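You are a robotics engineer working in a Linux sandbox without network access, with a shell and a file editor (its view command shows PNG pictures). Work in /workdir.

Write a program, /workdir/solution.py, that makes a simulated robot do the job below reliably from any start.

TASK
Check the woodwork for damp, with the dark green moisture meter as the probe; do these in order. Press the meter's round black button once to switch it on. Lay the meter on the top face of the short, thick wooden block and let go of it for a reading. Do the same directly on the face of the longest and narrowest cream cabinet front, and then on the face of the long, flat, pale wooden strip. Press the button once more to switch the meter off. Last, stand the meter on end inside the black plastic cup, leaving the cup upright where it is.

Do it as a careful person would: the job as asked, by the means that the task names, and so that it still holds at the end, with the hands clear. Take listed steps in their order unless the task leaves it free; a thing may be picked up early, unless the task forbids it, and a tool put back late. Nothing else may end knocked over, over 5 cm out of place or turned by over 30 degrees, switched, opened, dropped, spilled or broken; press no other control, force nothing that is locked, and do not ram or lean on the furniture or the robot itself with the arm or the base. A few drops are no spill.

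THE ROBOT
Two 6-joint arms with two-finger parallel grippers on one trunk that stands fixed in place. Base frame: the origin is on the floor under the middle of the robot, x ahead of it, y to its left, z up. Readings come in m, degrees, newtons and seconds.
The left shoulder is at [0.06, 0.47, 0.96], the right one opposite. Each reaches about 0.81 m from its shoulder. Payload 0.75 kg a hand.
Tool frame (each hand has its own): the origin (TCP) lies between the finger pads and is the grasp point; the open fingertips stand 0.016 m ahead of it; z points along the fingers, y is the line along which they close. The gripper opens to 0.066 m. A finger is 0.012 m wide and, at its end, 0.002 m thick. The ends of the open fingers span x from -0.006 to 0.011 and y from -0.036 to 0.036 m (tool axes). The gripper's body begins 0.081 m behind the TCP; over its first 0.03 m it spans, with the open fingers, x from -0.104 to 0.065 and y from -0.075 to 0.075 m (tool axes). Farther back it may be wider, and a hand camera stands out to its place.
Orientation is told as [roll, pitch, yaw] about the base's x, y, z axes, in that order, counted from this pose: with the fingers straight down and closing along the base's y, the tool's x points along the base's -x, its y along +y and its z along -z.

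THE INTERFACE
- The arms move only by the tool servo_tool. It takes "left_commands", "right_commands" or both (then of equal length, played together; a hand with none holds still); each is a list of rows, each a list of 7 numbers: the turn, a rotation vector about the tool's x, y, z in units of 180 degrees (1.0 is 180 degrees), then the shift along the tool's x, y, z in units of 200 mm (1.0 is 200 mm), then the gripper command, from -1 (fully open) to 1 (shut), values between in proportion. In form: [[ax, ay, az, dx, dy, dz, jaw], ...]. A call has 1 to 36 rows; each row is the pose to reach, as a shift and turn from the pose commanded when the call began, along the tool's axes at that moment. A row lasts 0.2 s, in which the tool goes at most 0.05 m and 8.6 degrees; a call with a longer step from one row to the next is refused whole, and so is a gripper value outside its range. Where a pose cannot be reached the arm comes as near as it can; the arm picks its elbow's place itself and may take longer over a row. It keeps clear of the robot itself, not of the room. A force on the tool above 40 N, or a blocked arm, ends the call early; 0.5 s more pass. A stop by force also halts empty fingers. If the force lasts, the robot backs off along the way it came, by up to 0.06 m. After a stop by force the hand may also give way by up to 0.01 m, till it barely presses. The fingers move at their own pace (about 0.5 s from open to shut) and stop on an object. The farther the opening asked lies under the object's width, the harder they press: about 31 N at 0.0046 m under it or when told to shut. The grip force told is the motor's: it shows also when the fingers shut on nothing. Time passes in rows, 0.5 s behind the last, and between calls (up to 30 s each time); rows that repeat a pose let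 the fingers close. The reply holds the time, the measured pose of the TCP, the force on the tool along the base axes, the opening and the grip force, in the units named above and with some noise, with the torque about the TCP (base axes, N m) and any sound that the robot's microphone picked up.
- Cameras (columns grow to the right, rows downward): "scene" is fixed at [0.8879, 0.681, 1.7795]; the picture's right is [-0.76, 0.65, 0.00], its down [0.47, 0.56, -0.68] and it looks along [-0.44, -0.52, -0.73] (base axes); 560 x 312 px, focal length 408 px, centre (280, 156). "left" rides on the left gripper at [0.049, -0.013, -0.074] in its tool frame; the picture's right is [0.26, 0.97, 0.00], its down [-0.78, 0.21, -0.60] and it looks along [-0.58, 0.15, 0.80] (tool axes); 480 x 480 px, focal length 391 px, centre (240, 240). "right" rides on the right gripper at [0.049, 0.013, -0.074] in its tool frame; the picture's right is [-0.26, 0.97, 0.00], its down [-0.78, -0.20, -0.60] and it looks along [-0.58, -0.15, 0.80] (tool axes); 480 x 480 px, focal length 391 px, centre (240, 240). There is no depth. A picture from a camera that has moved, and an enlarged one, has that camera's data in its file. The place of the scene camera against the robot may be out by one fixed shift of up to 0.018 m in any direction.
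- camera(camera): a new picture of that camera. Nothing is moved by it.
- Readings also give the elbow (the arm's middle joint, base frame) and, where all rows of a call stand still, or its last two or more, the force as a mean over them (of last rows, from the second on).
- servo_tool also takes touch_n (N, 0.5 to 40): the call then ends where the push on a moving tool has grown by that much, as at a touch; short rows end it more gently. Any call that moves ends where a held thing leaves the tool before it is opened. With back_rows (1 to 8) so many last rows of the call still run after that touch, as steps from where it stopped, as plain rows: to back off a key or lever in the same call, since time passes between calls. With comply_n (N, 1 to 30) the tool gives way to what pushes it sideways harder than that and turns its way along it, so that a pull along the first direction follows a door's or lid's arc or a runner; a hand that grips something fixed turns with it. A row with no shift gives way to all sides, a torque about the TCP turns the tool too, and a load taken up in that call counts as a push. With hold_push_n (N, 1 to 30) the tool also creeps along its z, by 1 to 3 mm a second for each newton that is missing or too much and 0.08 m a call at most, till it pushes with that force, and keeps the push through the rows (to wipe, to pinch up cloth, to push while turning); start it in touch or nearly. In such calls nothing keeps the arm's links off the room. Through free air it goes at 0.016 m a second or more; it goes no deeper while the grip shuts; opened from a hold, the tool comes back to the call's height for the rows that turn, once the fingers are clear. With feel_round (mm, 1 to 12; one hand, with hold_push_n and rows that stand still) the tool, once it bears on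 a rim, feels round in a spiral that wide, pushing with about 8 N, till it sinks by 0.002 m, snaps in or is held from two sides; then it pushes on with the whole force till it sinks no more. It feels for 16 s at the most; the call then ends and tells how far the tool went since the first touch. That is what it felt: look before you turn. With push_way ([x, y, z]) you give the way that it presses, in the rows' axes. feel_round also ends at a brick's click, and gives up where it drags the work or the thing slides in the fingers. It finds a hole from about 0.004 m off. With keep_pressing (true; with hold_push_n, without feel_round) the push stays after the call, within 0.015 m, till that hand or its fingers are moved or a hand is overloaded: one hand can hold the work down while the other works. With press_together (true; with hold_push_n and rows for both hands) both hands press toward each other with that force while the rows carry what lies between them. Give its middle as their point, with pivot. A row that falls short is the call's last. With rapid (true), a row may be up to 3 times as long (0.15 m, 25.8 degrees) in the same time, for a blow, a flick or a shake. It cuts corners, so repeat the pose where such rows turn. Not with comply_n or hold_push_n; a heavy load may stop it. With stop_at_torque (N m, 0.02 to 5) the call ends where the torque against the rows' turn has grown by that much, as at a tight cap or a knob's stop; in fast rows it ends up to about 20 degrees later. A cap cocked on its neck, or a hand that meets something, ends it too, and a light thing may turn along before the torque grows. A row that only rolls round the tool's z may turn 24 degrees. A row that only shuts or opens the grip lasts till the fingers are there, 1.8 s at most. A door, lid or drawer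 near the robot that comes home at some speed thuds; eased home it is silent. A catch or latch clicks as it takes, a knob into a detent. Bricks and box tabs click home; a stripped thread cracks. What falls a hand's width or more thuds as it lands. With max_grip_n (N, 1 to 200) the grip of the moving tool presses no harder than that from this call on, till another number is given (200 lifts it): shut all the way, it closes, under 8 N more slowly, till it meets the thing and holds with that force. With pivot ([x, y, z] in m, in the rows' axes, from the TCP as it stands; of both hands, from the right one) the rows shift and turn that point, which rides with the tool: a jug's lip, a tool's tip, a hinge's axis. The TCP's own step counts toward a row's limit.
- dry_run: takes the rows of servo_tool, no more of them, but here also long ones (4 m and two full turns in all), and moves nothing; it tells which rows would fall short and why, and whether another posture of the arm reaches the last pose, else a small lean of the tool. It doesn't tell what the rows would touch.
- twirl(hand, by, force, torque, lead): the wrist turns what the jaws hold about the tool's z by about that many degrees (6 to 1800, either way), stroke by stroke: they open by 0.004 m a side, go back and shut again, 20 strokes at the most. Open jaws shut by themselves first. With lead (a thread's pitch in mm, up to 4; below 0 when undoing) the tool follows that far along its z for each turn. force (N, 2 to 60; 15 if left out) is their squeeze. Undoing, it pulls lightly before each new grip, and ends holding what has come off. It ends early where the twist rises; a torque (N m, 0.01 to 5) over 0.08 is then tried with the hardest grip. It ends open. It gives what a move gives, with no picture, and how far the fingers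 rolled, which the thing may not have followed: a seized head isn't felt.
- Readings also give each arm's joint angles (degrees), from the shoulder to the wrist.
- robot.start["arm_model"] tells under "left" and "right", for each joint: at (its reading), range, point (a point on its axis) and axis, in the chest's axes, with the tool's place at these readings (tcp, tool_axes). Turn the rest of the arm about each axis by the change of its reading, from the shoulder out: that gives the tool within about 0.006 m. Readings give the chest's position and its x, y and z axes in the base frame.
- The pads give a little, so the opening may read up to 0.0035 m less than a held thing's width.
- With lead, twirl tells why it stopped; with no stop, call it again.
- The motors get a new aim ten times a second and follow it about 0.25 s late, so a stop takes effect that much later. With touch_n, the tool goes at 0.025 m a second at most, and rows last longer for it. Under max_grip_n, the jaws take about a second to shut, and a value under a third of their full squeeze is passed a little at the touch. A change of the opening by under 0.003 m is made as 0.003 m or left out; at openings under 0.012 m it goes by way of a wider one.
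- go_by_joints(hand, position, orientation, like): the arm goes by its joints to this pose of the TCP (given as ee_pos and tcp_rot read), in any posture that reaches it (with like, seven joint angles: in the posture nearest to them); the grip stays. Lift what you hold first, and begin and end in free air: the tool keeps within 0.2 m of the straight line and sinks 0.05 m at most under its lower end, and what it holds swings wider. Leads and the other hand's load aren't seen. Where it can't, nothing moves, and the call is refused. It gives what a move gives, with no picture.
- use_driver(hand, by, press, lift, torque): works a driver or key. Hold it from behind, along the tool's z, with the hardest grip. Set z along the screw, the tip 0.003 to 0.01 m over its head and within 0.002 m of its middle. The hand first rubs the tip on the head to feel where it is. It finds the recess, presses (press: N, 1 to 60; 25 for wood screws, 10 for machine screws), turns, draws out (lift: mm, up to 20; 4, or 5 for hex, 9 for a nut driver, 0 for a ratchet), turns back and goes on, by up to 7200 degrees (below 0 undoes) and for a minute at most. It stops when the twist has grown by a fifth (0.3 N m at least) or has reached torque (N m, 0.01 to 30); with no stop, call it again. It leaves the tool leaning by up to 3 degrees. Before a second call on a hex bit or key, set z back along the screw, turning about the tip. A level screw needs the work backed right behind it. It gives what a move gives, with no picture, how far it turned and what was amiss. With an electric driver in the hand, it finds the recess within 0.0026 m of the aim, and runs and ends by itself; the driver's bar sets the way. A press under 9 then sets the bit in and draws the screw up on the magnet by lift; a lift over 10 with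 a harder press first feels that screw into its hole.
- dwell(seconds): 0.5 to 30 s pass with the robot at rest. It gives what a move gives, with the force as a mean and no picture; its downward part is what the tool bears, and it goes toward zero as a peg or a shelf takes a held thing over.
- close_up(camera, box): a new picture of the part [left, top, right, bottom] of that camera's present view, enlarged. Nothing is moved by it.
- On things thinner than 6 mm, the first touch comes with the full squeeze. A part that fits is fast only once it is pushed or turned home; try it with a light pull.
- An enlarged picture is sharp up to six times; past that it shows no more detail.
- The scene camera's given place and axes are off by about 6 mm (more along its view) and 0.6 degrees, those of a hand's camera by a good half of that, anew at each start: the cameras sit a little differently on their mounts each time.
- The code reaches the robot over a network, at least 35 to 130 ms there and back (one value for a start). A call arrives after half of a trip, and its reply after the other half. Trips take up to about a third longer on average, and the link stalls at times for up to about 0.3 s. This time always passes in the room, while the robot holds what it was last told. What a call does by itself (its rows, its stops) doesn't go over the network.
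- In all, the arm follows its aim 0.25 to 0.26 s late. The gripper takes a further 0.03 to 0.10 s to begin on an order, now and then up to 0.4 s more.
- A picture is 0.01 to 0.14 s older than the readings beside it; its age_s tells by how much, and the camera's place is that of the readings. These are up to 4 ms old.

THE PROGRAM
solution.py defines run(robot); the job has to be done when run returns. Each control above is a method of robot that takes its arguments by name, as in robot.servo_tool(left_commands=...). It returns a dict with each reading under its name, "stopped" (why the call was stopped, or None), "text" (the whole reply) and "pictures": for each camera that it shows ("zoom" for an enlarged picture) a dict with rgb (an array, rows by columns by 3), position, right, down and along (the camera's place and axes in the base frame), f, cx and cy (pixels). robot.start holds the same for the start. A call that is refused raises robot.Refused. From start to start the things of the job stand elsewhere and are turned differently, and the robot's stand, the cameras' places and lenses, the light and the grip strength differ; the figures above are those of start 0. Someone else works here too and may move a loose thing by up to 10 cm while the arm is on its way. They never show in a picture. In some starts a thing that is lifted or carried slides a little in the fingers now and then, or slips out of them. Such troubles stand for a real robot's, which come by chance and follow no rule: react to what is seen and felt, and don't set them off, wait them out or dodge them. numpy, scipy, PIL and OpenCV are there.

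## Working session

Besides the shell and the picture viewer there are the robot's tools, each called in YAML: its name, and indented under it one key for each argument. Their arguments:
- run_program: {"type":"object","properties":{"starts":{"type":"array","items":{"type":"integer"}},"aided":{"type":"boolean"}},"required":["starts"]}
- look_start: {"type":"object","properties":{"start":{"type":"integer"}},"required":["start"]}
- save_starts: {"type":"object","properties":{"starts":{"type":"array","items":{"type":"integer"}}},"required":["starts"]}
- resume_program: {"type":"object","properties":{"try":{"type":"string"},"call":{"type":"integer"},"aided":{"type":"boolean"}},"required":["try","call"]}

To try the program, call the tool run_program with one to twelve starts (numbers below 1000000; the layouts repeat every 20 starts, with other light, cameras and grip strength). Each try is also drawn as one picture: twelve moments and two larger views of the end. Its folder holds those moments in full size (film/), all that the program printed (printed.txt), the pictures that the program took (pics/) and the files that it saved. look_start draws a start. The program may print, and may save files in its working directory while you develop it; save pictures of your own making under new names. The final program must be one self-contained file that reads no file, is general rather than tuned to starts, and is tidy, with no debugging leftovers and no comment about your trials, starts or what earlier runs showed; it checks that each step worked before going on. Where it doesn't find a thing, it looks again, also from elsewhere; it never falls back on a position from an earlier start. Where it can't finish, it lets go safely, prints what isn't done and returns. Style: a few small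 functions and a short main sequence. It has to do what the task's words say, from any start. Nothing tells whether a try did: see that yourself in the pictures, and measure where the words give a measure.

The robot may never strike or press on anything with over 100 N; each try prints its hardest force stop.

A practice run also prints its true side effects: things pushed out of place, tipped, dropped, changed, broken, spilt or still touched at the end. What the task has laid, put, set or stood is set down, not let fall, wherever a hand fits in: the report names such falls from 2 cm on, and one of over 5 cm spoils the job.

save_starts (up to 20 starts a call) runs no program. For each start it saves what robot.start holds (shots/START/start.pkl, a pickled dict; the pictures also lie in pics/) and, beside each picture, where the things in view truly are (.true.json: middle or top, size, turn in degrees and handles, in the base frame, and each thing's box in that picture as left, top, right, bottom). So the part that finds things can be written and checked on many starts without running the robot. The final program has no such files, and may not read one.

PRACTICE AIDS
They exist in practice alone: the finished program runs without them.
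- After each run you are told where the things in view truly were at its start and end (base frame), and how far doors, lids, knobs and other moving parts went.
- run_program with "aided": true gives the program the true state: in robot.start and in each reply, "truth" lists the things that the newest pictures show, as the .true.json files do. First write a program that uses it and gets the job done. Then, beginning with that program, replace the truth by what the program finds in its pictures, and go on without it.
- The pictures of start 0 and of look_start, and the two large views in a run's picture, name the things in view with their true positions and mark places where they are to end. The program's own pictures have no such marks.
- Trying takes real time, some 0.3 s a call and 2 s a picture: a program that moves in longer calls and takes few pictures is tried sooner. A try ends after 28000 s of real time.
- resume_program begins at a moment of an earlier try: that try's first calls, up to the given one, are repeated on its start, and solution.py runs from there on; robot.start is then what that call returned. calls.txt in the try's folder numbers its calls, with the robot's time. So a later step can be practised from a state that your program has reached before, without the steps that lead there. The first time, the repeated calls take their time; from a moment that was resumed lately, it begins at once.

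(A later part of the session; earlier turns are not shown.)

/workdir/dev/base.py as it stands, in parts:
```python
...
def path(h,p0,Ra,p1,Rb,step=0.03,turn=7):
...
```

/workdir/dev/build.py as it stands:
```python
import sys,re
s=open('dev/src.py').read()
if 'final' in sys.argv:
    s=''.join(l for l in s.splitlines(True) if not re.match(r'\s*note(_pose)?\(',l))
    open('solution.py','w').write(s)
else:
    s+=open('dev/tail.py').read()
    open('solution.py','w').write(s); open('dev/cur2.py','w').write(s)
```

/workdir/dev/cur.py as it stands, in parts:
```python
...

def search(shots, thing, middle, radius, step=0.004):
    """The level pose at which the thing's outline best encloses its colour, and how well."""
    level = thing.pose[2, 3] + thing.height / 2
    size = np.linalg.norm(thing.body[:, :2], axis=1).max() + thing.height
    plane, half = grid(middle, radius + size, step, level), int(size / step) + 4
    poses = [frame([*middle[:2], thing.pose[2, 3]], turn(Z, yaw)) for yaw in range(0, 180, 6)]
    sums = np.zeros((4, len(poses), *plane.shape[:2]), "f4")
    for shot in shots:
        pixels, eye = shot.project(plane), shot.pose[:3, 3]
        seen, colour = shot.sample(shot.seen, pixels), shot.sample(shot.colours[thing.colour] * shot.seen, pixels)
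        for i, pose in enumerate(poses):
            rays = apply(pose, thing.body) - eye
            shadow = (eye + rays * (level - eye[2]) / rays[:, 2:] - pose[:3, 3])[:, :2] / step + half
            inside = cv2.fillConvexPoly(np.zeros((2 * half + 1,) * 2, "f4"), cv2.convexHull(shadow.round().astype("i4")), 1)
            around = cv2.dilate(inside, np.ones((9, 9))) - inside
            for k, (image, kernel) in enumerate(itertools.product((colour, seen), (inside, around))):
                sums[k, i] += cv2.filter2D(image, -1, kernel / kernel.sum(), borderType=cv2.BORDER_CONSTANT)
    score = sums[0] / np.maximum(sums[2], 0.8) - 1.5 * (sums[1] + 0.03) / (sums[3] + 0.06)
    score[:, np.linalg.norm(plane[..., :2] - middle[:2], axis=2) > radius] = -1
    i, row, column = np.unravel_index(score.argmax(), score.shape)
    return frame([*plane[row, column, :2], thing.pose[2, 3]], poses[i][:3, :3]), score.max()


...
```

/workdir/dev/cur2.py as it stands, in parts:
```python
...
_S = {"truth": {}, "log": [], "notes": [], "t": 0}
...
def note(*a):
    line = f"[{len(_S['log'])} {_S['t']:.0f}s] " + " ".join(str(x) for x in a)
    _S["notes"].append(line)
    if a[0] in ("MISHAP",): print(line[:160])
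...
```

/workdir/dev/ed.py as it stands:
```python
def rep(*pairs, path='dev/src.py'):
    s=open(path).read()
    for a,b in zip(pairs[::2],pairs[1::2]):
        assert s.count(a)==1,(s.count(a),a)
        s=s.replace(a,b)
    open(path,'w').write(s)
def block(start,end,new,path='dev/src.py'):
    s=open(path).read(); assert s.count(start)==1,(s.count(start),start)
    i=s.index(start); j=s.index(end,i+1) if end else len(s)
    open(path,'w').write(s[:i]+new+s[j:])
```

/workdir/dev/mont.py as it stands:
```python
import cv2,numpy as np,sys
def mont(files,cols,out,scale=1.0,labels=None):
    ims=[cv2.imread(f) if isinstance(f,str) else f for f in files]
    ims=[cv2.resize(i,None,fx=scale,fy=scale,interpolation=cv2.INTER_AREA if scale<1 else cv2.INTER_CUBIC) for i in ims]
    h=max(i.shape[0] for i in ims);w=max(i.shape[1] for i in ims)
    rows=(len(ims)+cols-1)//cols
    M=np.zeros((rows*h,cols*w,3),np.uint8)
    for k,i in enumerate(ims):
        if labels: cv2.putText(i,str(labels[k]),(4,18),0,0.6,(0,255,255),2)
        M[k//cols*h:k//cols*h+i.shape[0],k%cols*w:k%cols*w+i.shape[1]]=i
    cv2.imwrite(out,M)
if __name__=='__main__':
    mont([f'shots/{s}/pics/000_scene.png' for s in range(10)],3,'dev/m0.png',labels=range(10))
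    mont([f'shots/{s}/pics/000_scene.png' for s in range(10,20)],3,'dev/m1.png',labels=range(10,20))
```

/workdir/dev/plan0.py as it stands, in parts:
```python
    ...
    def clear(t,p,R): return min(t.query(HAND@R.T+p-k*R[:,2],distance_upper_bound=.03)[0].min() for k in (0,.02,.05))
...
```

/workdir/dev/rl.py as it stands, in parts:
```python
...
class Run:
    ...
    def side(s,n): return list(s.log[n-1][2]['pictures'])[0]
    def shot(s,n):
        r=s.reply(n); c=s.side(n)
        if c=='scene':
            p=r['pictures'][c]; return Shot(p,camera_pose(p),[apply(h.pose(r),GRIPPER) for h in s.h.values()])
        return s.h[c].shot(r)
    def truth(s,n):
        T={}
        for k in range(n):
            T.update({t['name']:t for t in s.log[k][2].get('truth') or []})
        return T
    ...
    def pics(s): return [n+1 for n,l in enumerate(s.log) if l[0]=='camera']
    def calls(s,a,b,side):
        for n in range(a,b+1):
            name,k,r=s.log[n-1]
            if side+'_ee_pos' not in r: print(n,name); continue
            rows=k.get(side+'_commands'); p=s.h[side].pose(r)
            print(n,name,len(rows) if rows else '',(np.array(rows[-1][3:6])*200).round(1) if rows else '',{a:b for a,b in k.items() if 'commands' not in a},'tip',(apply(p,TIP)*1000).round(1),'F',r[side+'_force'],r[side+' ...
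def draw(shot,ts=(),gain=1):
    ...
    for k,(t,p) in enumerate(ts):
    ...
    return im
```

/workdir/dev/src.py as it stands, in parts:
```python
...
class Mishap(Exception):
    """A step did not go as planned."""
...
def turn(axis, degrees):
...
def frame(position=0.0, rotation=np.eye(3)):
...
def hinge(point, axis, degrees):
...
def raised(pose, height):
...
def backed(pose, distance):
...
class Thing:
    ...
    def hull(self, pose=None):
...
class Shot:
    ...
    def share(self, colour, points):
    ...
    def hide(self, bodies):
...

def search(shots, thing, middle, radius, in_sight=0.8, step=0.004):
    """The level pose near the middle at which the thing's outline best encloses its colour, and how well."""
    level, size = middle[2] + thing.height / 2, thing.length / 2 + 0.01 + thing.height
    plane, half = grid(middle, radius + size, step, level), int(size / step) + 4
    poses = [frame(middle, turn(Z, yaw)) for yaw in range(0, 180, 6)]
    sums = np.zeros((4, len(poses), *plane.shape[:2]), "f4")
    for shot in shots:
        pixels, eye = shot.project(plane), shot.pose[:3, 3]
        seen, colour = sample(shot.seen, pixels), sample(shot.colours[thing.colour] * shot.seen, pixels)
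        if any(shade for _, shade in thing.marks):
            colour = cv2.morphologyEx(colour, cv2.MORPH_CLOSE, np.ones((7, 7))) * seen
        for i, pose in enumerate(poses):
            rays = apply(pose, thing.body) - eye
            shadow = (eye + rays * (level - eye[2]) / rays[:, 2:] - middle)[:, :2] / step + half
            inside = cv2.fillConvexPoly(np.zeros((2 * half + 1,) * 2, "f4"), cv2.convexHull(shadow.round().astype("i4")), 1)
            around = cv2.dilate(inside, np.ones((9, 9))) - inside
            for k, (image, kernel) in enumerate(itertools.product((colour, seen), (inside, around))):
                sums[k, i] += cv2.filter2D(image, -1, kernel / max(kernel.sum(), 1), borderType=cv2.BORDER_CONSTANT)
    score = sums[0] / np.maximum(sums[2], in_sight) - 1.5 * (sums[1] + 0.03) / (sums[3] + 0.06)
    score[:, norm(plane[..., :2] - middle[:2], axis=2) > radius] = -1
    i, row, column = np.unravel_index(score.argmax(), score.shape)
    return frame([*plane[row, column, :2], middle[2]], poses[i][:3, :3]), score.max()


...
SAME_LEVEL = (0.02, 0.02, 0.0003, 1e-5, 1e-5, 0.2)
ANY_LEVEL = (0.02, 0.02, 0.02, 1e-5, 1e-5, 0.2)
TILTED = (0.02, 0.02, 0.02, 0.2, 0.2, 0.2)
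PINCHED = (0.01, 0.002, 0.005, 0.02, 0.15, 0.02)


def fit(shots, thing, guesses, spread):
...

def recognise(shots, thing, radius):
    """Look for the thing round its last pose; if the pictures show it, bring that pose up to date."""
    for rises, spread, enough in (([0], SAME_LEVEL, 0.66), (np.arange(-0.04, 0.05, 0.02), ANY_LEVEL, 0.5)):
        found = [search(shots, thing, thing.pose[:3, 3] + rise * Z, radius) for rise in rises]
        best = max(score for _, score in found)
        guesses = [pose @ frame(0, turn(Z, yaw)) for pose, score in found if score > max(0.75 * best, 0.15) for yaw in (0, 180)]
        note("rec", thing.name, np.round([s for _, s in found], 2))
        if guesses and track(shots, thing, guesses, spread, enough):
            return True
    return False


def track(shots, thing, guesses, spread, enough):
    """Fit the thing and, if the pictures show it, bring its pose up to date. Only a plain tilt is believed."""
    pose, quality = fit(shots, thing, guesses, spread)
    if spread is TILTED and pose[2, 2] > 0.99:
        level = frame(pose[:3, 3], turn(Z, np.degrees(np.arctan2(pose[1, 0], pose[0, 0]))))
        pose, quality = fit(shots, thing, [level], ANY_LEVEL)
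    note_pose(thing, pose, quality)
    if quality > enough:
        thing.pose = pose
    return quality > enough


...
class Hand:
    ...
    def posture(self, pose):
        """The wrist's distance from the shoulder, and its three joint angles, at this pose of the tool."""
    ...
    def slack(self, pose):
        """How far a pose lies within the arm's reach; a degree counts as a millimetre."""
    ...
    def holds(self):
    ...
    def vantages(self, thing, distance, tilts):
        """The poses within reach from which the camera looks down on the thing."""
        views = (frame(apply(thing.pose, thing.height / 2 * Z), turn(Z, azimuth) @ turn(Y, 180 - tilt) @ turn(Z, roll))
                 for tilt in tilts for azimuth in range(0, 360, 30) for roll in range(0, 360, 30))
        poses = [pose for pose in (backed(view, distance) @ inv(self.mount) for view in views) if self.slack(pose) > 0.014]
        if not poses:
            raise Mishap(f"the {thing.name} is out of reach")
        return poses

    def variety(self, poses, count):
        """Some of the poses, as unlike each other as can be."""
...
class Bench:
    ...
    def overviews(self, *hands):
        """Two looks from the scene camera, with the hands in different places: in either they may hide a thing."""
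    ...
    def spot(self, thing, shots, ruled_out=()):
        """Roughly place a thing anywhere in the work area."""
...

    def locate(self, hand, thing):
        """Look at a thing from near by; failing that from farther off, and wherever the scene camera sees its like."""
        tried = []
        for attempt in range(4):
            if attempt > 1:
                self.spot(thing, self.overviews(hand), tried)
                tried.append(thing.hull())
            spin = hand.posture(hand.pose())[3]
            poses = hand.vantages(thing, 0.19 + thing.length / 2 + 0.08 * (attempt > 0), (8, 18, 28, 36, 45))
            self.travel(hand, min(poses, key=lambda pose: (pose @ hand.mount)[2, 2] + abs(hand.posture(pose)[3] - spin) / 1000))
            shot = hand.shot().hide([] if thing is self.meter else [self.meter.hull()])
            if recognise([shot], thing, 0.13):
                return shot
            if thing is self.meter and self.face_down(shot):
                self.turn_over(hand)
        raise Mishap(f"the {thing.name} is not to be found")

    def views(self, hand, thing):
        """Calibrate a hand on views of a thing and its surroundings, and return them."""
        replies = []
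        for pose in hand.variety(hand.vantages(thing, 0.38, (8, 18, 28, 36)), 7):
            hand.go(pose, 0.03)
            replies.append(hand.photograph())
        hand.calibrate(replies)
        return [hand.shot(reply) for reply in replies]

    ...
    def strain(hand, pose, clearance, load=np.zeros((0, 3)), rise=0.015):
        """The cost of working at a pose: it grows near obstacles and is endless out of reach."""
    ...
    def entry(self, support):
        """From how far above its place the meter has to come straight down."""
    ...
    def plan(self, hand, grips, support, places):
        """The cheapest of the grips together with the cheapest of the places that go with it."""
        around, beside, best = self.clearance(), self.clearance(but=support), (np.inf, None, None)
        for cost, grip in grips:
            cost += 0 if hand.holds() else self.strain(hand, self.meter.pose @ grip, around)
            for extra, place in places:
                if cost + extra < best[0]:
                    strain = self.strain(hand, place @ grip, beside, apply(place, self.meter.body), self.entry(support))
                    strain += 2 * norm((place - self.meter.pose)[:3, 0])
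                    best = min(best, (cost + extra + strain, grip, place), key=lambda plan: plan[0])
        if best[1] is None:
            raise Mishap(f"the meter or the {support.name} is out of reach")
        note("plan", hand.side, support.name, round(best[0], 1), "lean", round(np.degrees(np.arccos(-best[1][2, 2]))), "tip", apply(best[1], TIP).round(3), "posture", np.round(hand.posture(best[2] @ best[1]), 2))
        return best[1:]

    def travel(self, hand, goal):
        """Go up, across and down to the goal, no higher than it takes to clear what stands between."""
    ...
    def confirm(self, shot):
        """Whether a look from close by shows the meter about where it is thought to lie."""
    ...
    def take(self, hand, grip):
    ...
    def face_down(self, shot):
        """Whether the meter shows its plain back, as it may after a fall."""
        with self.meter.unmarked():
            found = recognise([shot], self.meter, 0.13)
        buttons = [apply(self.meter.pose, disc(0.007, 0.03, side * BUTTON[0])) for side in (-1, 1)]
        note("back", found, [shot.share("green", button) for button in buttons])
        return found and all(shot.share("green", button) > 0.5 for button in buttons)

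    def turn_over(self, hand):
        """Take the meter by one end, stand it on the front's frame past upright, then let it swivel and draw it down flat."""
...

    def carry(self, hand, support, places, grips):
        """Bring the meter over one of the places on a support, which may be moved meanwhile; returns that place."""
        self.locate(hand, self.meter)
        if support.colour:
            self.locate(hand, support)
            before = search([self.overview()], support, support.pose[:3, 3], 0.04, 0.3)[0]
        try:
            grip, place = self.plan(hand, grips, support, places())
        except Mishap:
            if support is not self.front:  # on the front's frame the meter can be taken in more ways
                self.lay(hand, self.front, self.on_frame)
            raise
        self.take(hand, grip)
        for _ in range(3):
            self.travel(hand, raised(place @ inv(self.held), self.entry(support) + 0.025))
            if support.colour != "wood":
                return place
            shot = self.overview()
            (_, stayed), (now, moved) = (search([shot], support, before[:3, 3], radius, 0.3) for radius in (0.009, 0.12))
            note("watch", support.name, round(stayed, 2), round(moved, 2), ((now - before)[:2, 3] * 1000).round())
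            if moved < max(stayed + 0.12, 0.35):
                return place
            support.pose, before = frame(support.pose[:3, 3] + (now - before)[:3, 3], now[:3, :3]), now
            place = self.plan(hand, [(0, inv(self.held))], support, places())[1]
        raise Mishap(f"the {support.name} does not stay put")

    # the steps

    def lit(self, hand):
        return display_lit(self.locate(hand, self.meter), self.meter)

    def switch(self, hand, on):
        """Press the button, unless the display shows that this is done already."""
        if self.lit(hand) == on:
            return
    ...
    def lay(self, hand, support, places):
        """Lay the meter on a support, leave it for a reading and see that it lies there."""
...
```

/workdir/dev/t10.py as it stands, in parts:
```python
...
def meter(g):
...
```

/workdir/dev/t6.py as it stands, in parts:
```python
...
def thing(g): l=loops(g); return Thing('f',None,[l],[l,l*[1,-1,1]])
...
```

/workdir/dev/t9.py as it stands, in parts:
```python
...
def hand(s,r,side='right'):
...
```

```bash
cd /workdir; sed -n '/== the reading on the block/,$p' runs/030_start189/notes.txt | cut -c1-170 | head -40; python3 - <<'E'
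import sys; sys.path.insert(0,'dev')
from rl import *
r=Run('030_start189'); r.calls(92,112,'right')
P=[p for p in r.pics() if p>90 and r.side(p)=='right'][:6]; print(P)
for n in P: print(n,{k:r.truth(n)['moisture meter'][k] for k in ('centre','tilt','yaw')})
ims=[draw(r.shot(n),gain=1.2) for n in P]; ims+=[ims[0]*0]*(6-len(ims))
cv2.imwrite('dev/o.png',cv2.resize(np.vstack([np.hstack(ims[:3]),np.hstack(ims[3:])]),None,fx=.8,fy=.8))
E
```

```text
[64 135s] == the reading on the block
[66 136s] rec meter [0.83]
[66 136s]     meter q 0.65 at [ 0.462 -0.253  0.868] yaw -163 err [-2.9  1.  -3.3] -0.9 tilt 0
[66 136s] rec meter [0.64 0.79 0.83 0.73 0.61]
[66 136s]     meter q 0.73 at [ 0.46  -0.256  0.878] yaw -162 err [-5.2 -1.6  7.3] -0.1 tilt 0
[69 142s] rec block [0.81]
[69 142s]     block q 0.98 at [ 0.692 -0.243  0.877] yaw 128 err [-2.6  0.6  0.3] -0.1 tilt 0
[70 142s] plan right block 11.5 lean 30 tip [0.    0.    0.009] posture [ 0.58  2.22 57.51 -4.44]
[73 149s]     meter q 0.70 at [ 0.464 -0.253  0.871] yaw -162 err [-0.9  0.9 -0.5] -0.3 tilt 0
[80 159s] sink 6 [-0.  -1.2 -0.7] [1.5, 0.7, 5.5]
[86 168s] watch block 0.42 0.67 [-44. -12.]
[86 168s] plan right block 3.2 lean 30 tip [-0.    -0.     0.007] posture [ 0.54 -8.87 48.13 17.38]
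[89 171s] watch block 0.53 0.55 [44. 12.]
[91 172s] hold 0.71 [ 5.9  0.3 -3. ] [ 0.4 -6.2  0.4]
[91 172s]     meter q 0.71 at [ 0.644 -0.255  0.946] yaw -171 err [-5.1 -0.4 -2.8] 0.2 tilt 1
[100 185s] sink 39 [ 3.9  2.1 -3.8] [2.3, 1.3, 12.0]
[108 197s]     meter q 0.23 at [ 0.633 -0.263  0.909] yaw -166 err [-3.3 -1.7 12.9] -1.5 tilt 23
[111 204s] rec meter [0.68]
[111 204s]     meter q 0.33 at [ 0.638 -0.26   0.909] yaw 12 err [ 2.   1.  13.3] -3.9 tilt 23
[111 204s] rec meter [0.79 0.78 0.68 0.6  0.57]
[111 204s]     meter q 0.42 at [ 0.635 -0.262  0.891] yaw -168 err [-1.4 -0.7 -4.8] -3.7 tilt 23
[111 204s] rec meter [0.5]
[111 204s]     meter q 0.62 at [ 0.64  -0.261  0.909] yaw 15 err [ 3.7 -0.  13.4] -1.4 tilt 23
[111 204s] rec meter [0.58 0.61 0.5  0.44 0.39]
[111 204s]     meter q 0.74 at [ 0.637 -0.26   0.89 ] yaw 15 err [ 0.6  1.3 -5.7] -1.4 tilt 23
[111 204s] back True [np.float32(0.38984475), np.float32(0.7955371)]
[115 209s] rec meter [0.8]
[115 209s]     meter q 0.37 at [ 0.636 -0.261  0.89 ] yaw -167 err [-0.2 -0.2 -5.7] -2.6 tilt 23
[115 209s] rec meter [0.69 0.83 0.8  0.73 0.64]
[115 209s]     meter q 0.40 at [ 0.632 -0.262  0.89 ] yaw -168 err [-3.6 -1.2 -5.6] -3.6 tilt 23
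[115 209s] rec meter [0.6]
[115 209s]     meter q 0.77 at [ 0.637 -0.259  0.89 ] yaw 15 err [ 0.5  1.6 -5.6] -0.7 tilt 23
[115 209s] back True [np.float32(0.3564399), np.float32(0.82672936)]
[122 223s] rec meter [0.75]
[122 223s]     meter q -0.18 at [ 0.642 -0.255  0.863] yaw -160 err [  5.7   5.7 -33. ] 4.2 tilt 23
[122 223s] rec meter [0.49 0.63 0.75 0.78 0.78]
[122 223s]     meter q 0.36 at [ 0.631 -0.262  0.895] yaw -167 err [-5.3 -1.3 -1.4] -2.9 tilt 23
[122 223s] rec meter [0.55]
[122 223s]     meter q 0.15 at [ 0.643 -0.257  0.863] yaw 17 err [  7.4   4.  -33. ] 1.2 tilt 23
[122 223s] rec meter [0.33 0.42 0.55 0.59 0.57]
92 servo_tool 7 [ 3.4 -0.8 12. ] {} tip [ 654.3 -256.3  931.2] F [22.8, 9.0, -2.5] 0.0545  
93 servo_tool 4 [8.  1.5 9.1] {} tip [ 653.6 -255.8  924.4] F [19.1, 7.7, -0.5] 0.0545  
94 servo_tool 4 [7.4 1.  9.5] {} tip [ 653.6 -253.3  921. ] F [12.7, 6.0, 1.2] 0.0545  
95 servo_tool 4 [ 7.6 -1.5  9.2] {} tip [ 652.4 -254.3  919.5] F [-9.3, -4.1, -2.4] 0.0545  
96 servo_tool 4 [ 6.6 -0.7 10.1] {} tip [ 653.  -253.9  906.5] F [-19.0, -8.1, -2.8] 0.0545  
97 servo_tool 2 [ 3.  -0.2  4. ] {} tip [ 654.2 -253.5  905.1] F [3.1, 1.9, 3.7] 0.0545  
98 servo_tool 2 [ 3.  -0.2  4. ] {} tip [ 655.  -253.2  903.3] F [4.4, 2.3, 4.9] 0.0545  
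99 servo_tool 2 [ 3.1 -0.2  4. ] {} tip [ 656.  -253.   903.7] F [2.6, 0.9, 9.2] 0.0545  
100 servo_tool 2 [ 3.1 -0.2  3.9] {} tip [ 657.5 -252.2  903.7] F [2.3, 1.3, 12.0] 0.0545  
101 servo_tool 2 [-6.2  0.5 -7.8] {} tip [ 656.9 -252.5  903.7] F [-5.1, -2.3, 3.6] 0.0545  
102 servo_tool 5 [0. 0. 0.] {'max_grip_n': 200} tip [ 657.3 -252.7  904.1] F [7.8, 3.2, 1.8] 0.0655  
103 servo_tool 4 [-15.5   1.2 -19.6] {} tip [ 652.2 -254.9  907.2] F [-6.6, -3.1, -4.8] 0.0655  
104 servo_tool 3 [-16.5   1.9 -14.8] {} tip [ 657.5 -253.   920.9] F [2.3, -0.9, -7.6] 0.0655  
105 servo_tool 9 [ 45.8  -2.7 -71.7] {} tip [ 580.7 -265.7  955. ] F [16.6, 7.9, -1.2] 0.0655  
106 dwell   {'seconds': 2} tip [ 580.2 -265.9  954.8] F [14.1, 6.3, -0.9] 0.0655  
107 dwell   {'seconds': 0.5} tip [ 580.1 -265.9  954.9] F [13.7, 6.1, -1.8] 0.0655  
108 camera
109 servo_tool 22 [-111.9    2.5  -39.6] {} tip [ 636.7 -248.6 1084.9] F [-20.1, -2.5, -7.5] 0.0655  
110 dwell   {'seconds': 0.5} tip [ 637.  -248.6 1085.6] F [-21.2, -4.0, -7.2] 0.0655  
111 camera
112 servo_tool 2 [ 13.4  -3.1 -43.4] {} tip [ 620.6 -261.2 1099.6] F [1.5, 1.7, -7.5] 0.0655  
[91, 108, 111, 115, 122]
91 {'centre': [0.649, -0.255, 0.949], 'tilt': 1, 'yaw': -81.0}
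108 {'centre': [0.636, -0.261, 0.896], 'tilt': 23, 'yaw': -74.0}
111 {'centre': [0.636, -0.261, 0.896], 'tilt': 23, 'yaw': -74.0}
115 {'centre': [0.636, -0.261, 0.896], 'tilt': 23, 'yaw': -74.0}
122 {'centre': [0.636, -0.261, 0.896], 'tilt': 23, 'yaw': -74.0}
```

View /workdir/dev/o.png

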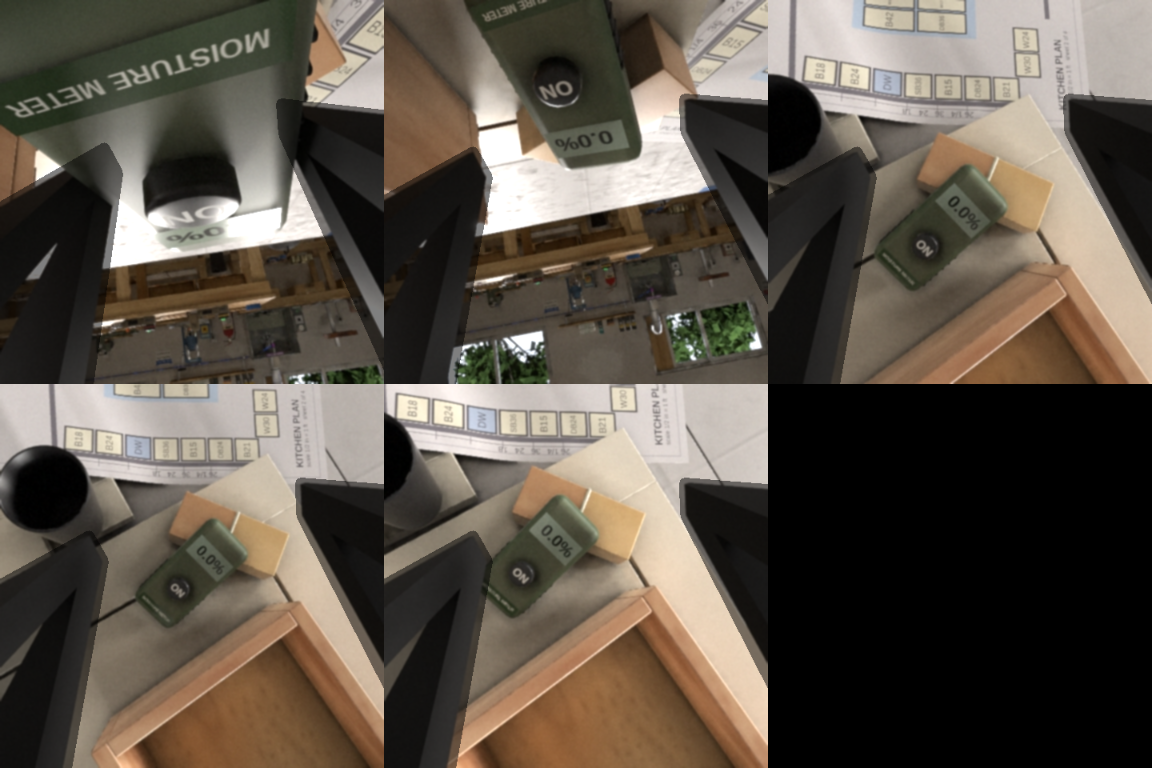

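```bash
cd /workdir; cat > dev/e12.py <<'E'
import sys; sys.path.insert(0,'dev')
from ed import *
block('    def carry(','    # the steps','''    def carry(self, hand, support, places, grips):
        """Bring the meter over one of the places on a support; returns that place."""
        self.locate(hand, self.meter)
        if support is not self.front:
            self.locate(hand, support)
        try:
            grip, place = self.plan(hand, grips, support, places())
        except Mishap:
            if support is not self.front:  # on the front's frame the meter can be taken in more ways
                self.lay(hand, self.front, self.on_frame)
            raise
        self.take(hand, grip)
        self.travel(hand, raised(place @ inv(self.held), self.entry(support) + 0.025))
        return place

''')
rep('''            cost += 0 if hand.holds() else self.strain(hand, self.meter.pose @ grip, around)
''','''            cost += self.strain(hand, self.meter.pose @ grip, around)
''')
rep('def search(shots, thing, middle, radius, in_sight=0.8, step=0.004):','def search(shots, thing, middle, radius, step=0.004):','np.maximum(sums[2], in_sight)','np.maximum(sums[2], 0.8)')
block('def recognise(','def track(','''def recognise(shots, thing, radius):
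    """Look for the thing round its last pose: at its level, higher or lower, then propped up; and update that pose."""
    rises, level = np.arange(-0.04, 0.05, 0.02), [frame()]
    for rises, rocks, spread, enough in (([0], level, SAME_LEVEL, 0.66), (rises, level, ANY_LEVEL, 0.5), (rises, PROPS, TILTED, 0.6)):
        found = [search(shots, thing, thing.pose[:3, 3] + rise * Z, radius) for rise in rises]
        best = max(score for _, score in found)
        guesses = [pose @ frame(0, turn(Z, yaw)) @ rock
                   for pose, score in found if score > max(0.75 * best, 0.15) for yaw in (0, 180) for rock in rocks]
        note("rec", thing.name, np.round([s for _, s in found], 2))
        if guesses and track(shots, thing, guesses, spread, enough):
            return True
    return False


''')
rep('''PINCHED = (0.01, 0.002, 0.005, 0.02, 0.15, 0.02)
''','''PINCHED = (0.01, 0.002, 0.005, 0.02, 0.15, 0.02)
PROPS = [hinge(0.013 * Z, axis, degrees) for axis in (X, Y) for degrees in (-22, 22)]
''')
block('    def locate(','    def views(','''    def locate(self, hand, thing):
        """Look at a thing from near by; failing that from farther off, and wherever the scene camera sees its like."""
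        last_seen, tried = thing.pose, []
        for attempt in range(4):
            if attempt > 1:
                self.spot(thing, self.overviews(hand), tried)
                tried.append(thing.hull())
            spin = hand.posture(hand.pose())[3]
            poses = hand.vantages(thing, 0.19 + thing.length / 2 + 0.08 * (attempt > 0), (8, 18, 28, 36, 45))
            if not poses:
                continue
            self.travel(hand, min(poses, key=lambda pose: (pose @ hand.mount)[2, 2] + abs(hand.posture(pose)[3] - spin) / 1000))
            shot = hand.shot().hide([] if thing is self.meter else [self.meter.hull()])
            if recognise([shot], thing, 0.13):
                return shot
            if thing is self.meter and self.face_down(shot):
                self.turn_over(hand)
        thing.pose = last_seen
        raise Mishap(f"the {thing.name} is not to be found within reach")

''')
rep('''        poses = [pose for pose in (backed(view, distance) @ inv(self.mount) for view in views) if self.slack(pose) > 0.014]
        if not poses:
            raise Mishap(f"the {thing.name} is out of reach")
        return poses
''','''        return [pose for pose in (backed(view, distance) @ inv(self.mount) for view in views) if self.slack(pose) > 0.014]
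''')
rep('''        replies = []
        for pose in hand.variety(hand.vantages(thing, 0.38, (8, 18, 28, 36)), 7):
''','''        poses, replies = hand.vantages(thing, 0.38, (8, 18, 28, 36)), []
        if not poses:
            raise Mishap(f"the {thing.name} is out of reach")
        for pose in hand.variety(poses, 7):
''')
rep('shot.share("green", button) > 0.5 for','shot.share("green", button) > 0.8 for')
E
python3 dev/e12.py; python3 dev/build.py; python3 - <<'E'
import sys; sys.path.insert(0,'dev')
from rl import *
for nm,ns,p in (('030_start189',(111,115,122),[.65,-.255,.896]),('025_start167',(130,133,141,152),[.44,-.13,.858]),('026_start162',(81,),[.45,-.35,.858])):
  r=Run(nm); b=r.b
  for n in ns:
    b.meter.pose=frame(p); s=r.shot(n); cur2._S['notes'].clear(); t0=time.time()
    ok=recognise([s],b.meter,.13); tilt=np.degrees(np.arccos(b.meter.pose[2,2])).round()
    print(nm,n,ok,tilt,round(time.time()-t0,1),not ok and b.face_down(s),[x[17:50] for x in cur2._S['notes'] if 'rec' not in x])
r=Run('030_start189'); b=r.b; b.meter.pose=frame([.65,-.255,.896],turn(Z,-171)); cur2._S['notes'].clear(); print(b.confirm(r.shot(108)),cur2._S['notes'])
E
```

```text
030_start189 111 True 24.0 1.9 False ['q 0.41 at [ 0.631 -0.261  0.909] ', 'q 0.38 at [ 0.63  -0.263  0.892] ', 'q 0.74 at [ 0.633 -0.261  0.899] ']
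030_start189 115 True 25.0 1.7 False ['q 0.43 at [ 0.633 -0.263  0.909] ', 'q 0.48 at [ 0.633 -0.262  0.898] ', 'q 0.76 at [ 0.634 -0.261  0.898] ']
030_start189 122 True 24.0 2.1 False ['q 0.53 at [ 0.626 -0.264  0.909] ', 'q 0.46 at [ 0.637 -0.26   0.892] ', 'q 0.80 at [ 0.633 -0.262  0.9  ] ']
025_start167 130 False 0.0 2.0 True ['q 0.14 at [ 0.436 -0.119  0.871] ', 'q 0.28 at [ 0.435 -0.118  0.878] ', 'q 0.32 at [ 0.434 -0.121  0.885] ', 'q 0.62 at [ 0.434 -0.115  0.871] ', 'q 0.77 at [ 0.433 -0.121  0.886] ', '[np.float32(1.0), np.float32(1.0)']
025_start167 133 False 0.0 2.1 True ['q 0.24 at [ 0.434 -0.116  0.871] ', 'q 0.36 at [ 0.434 -0.118  0.878] ', 'q 0.38 at [ 0.435 -0.118  0.875] ', 'q 0.74 at [ 0.435 -0.116  0.871] ', '[np.float32(0.99743414), np.float']
025_start167 141 False 0.0 2.0 True ['q 0.16 at [ 0.436 -0.116  0.871] ', 'q 0.33 at [ 0.435 -0.118  0.877] ', 'q 0.36 at [ 0.433 -0.119  0.888] ', 'q 0.64 at [ 0.436 -0.116  0.871] ', 'q 0.76 at [ 0.435 -0.118  0.877] ', '[np.float32(1.0), np.float32(1.0)']
025_start167 152 False 0.0 2.1 True ['q 0.17 at [ 0.435 -0.116  0.871] ', 'q 0.28 at [ 0.434 -0.118  0.877] ', 'q 0.33 at [ 0.435 -0.119  0.878] ', 'q 0.68 at [ 0.435 -0.116  0.871] ', '[np.float32(1.0), np.float32(1.0)']
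026_start162 81 False 0.0 1.7 False ['q -0.02 at [ 0.408 -0.372  0.871]', 'q 0.09 at [ 0.409 -0.373  0.88 ] ', 'q 0.26 at [ 0.408 -0.373  0.888] ', 'q 0.40 at [ 0.407 -0.372  0.871] ', 'q 0.64 at [ 0.409 -0.374  0.889] ', '[np.float32(0.40586072), np.float']
False ['[0 0s]     meter q 0.34 at [ 0.625 -0.263  0.908] yaw -167']
```

```bash
cd /workdir; ls; ls dev | head -80; wc -l dev/src.py; cat dev/build.py
```

```text
dev
pics
runs
shots
solution.py
start0
G.json
ba.py
base.py
build.py
cal.pkl
cal1.py
chk.py
conf.pkl
ctx.py
cur.py
cur2.py
data.py
e10.py
e11.py
e12.py
e7.py
e8.py
e9.py
ed.py
em.py
exp1.py
exp2.py
exp3.py
exp4.py
exp5.py
exp6.py
exp7.py
exp8.py
exp9.py
fing.pkl
fits.pkl
fits2.pkl
grip.py
gt.py
holds.pkl
hstat.py
jump.py
lag.py
m0.png
m1.png
m_160.png
m_161.png
m_162.png
m_163.png
mont.py
moved.py
o.png
o2.png
o_003_start0.png
o_003_start20.png
o_003_start9.png
plan0.py
r0.png
r1.png
ref.pkl
rl.py
s1.py
s2.py
src.py
src_012.py
src_021.py
src_023.py
src_025.py
src_030.py
t1.py
t10.py
t11.py
t12.py
t13.py
t14.py
t15.py
t16.py
t17.py
t18.py
t19.py
t2.py
t20.py
t21.py
t22.py
t23.py
972 dev/src.py
import sys,re
s=open('dev/src.py').read()
if 'final' in sys.argv:
    s=''.join(l for l in s.splitlines(True) if not re.match(r'\s*note(_pose)?\(',l))
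    open('solution.py','w').write(s)
else:
    s+=open('dev/tail.py').read()
    open('solution.py','w').write(s); open('dev/cur2.py','w').write(s)
```

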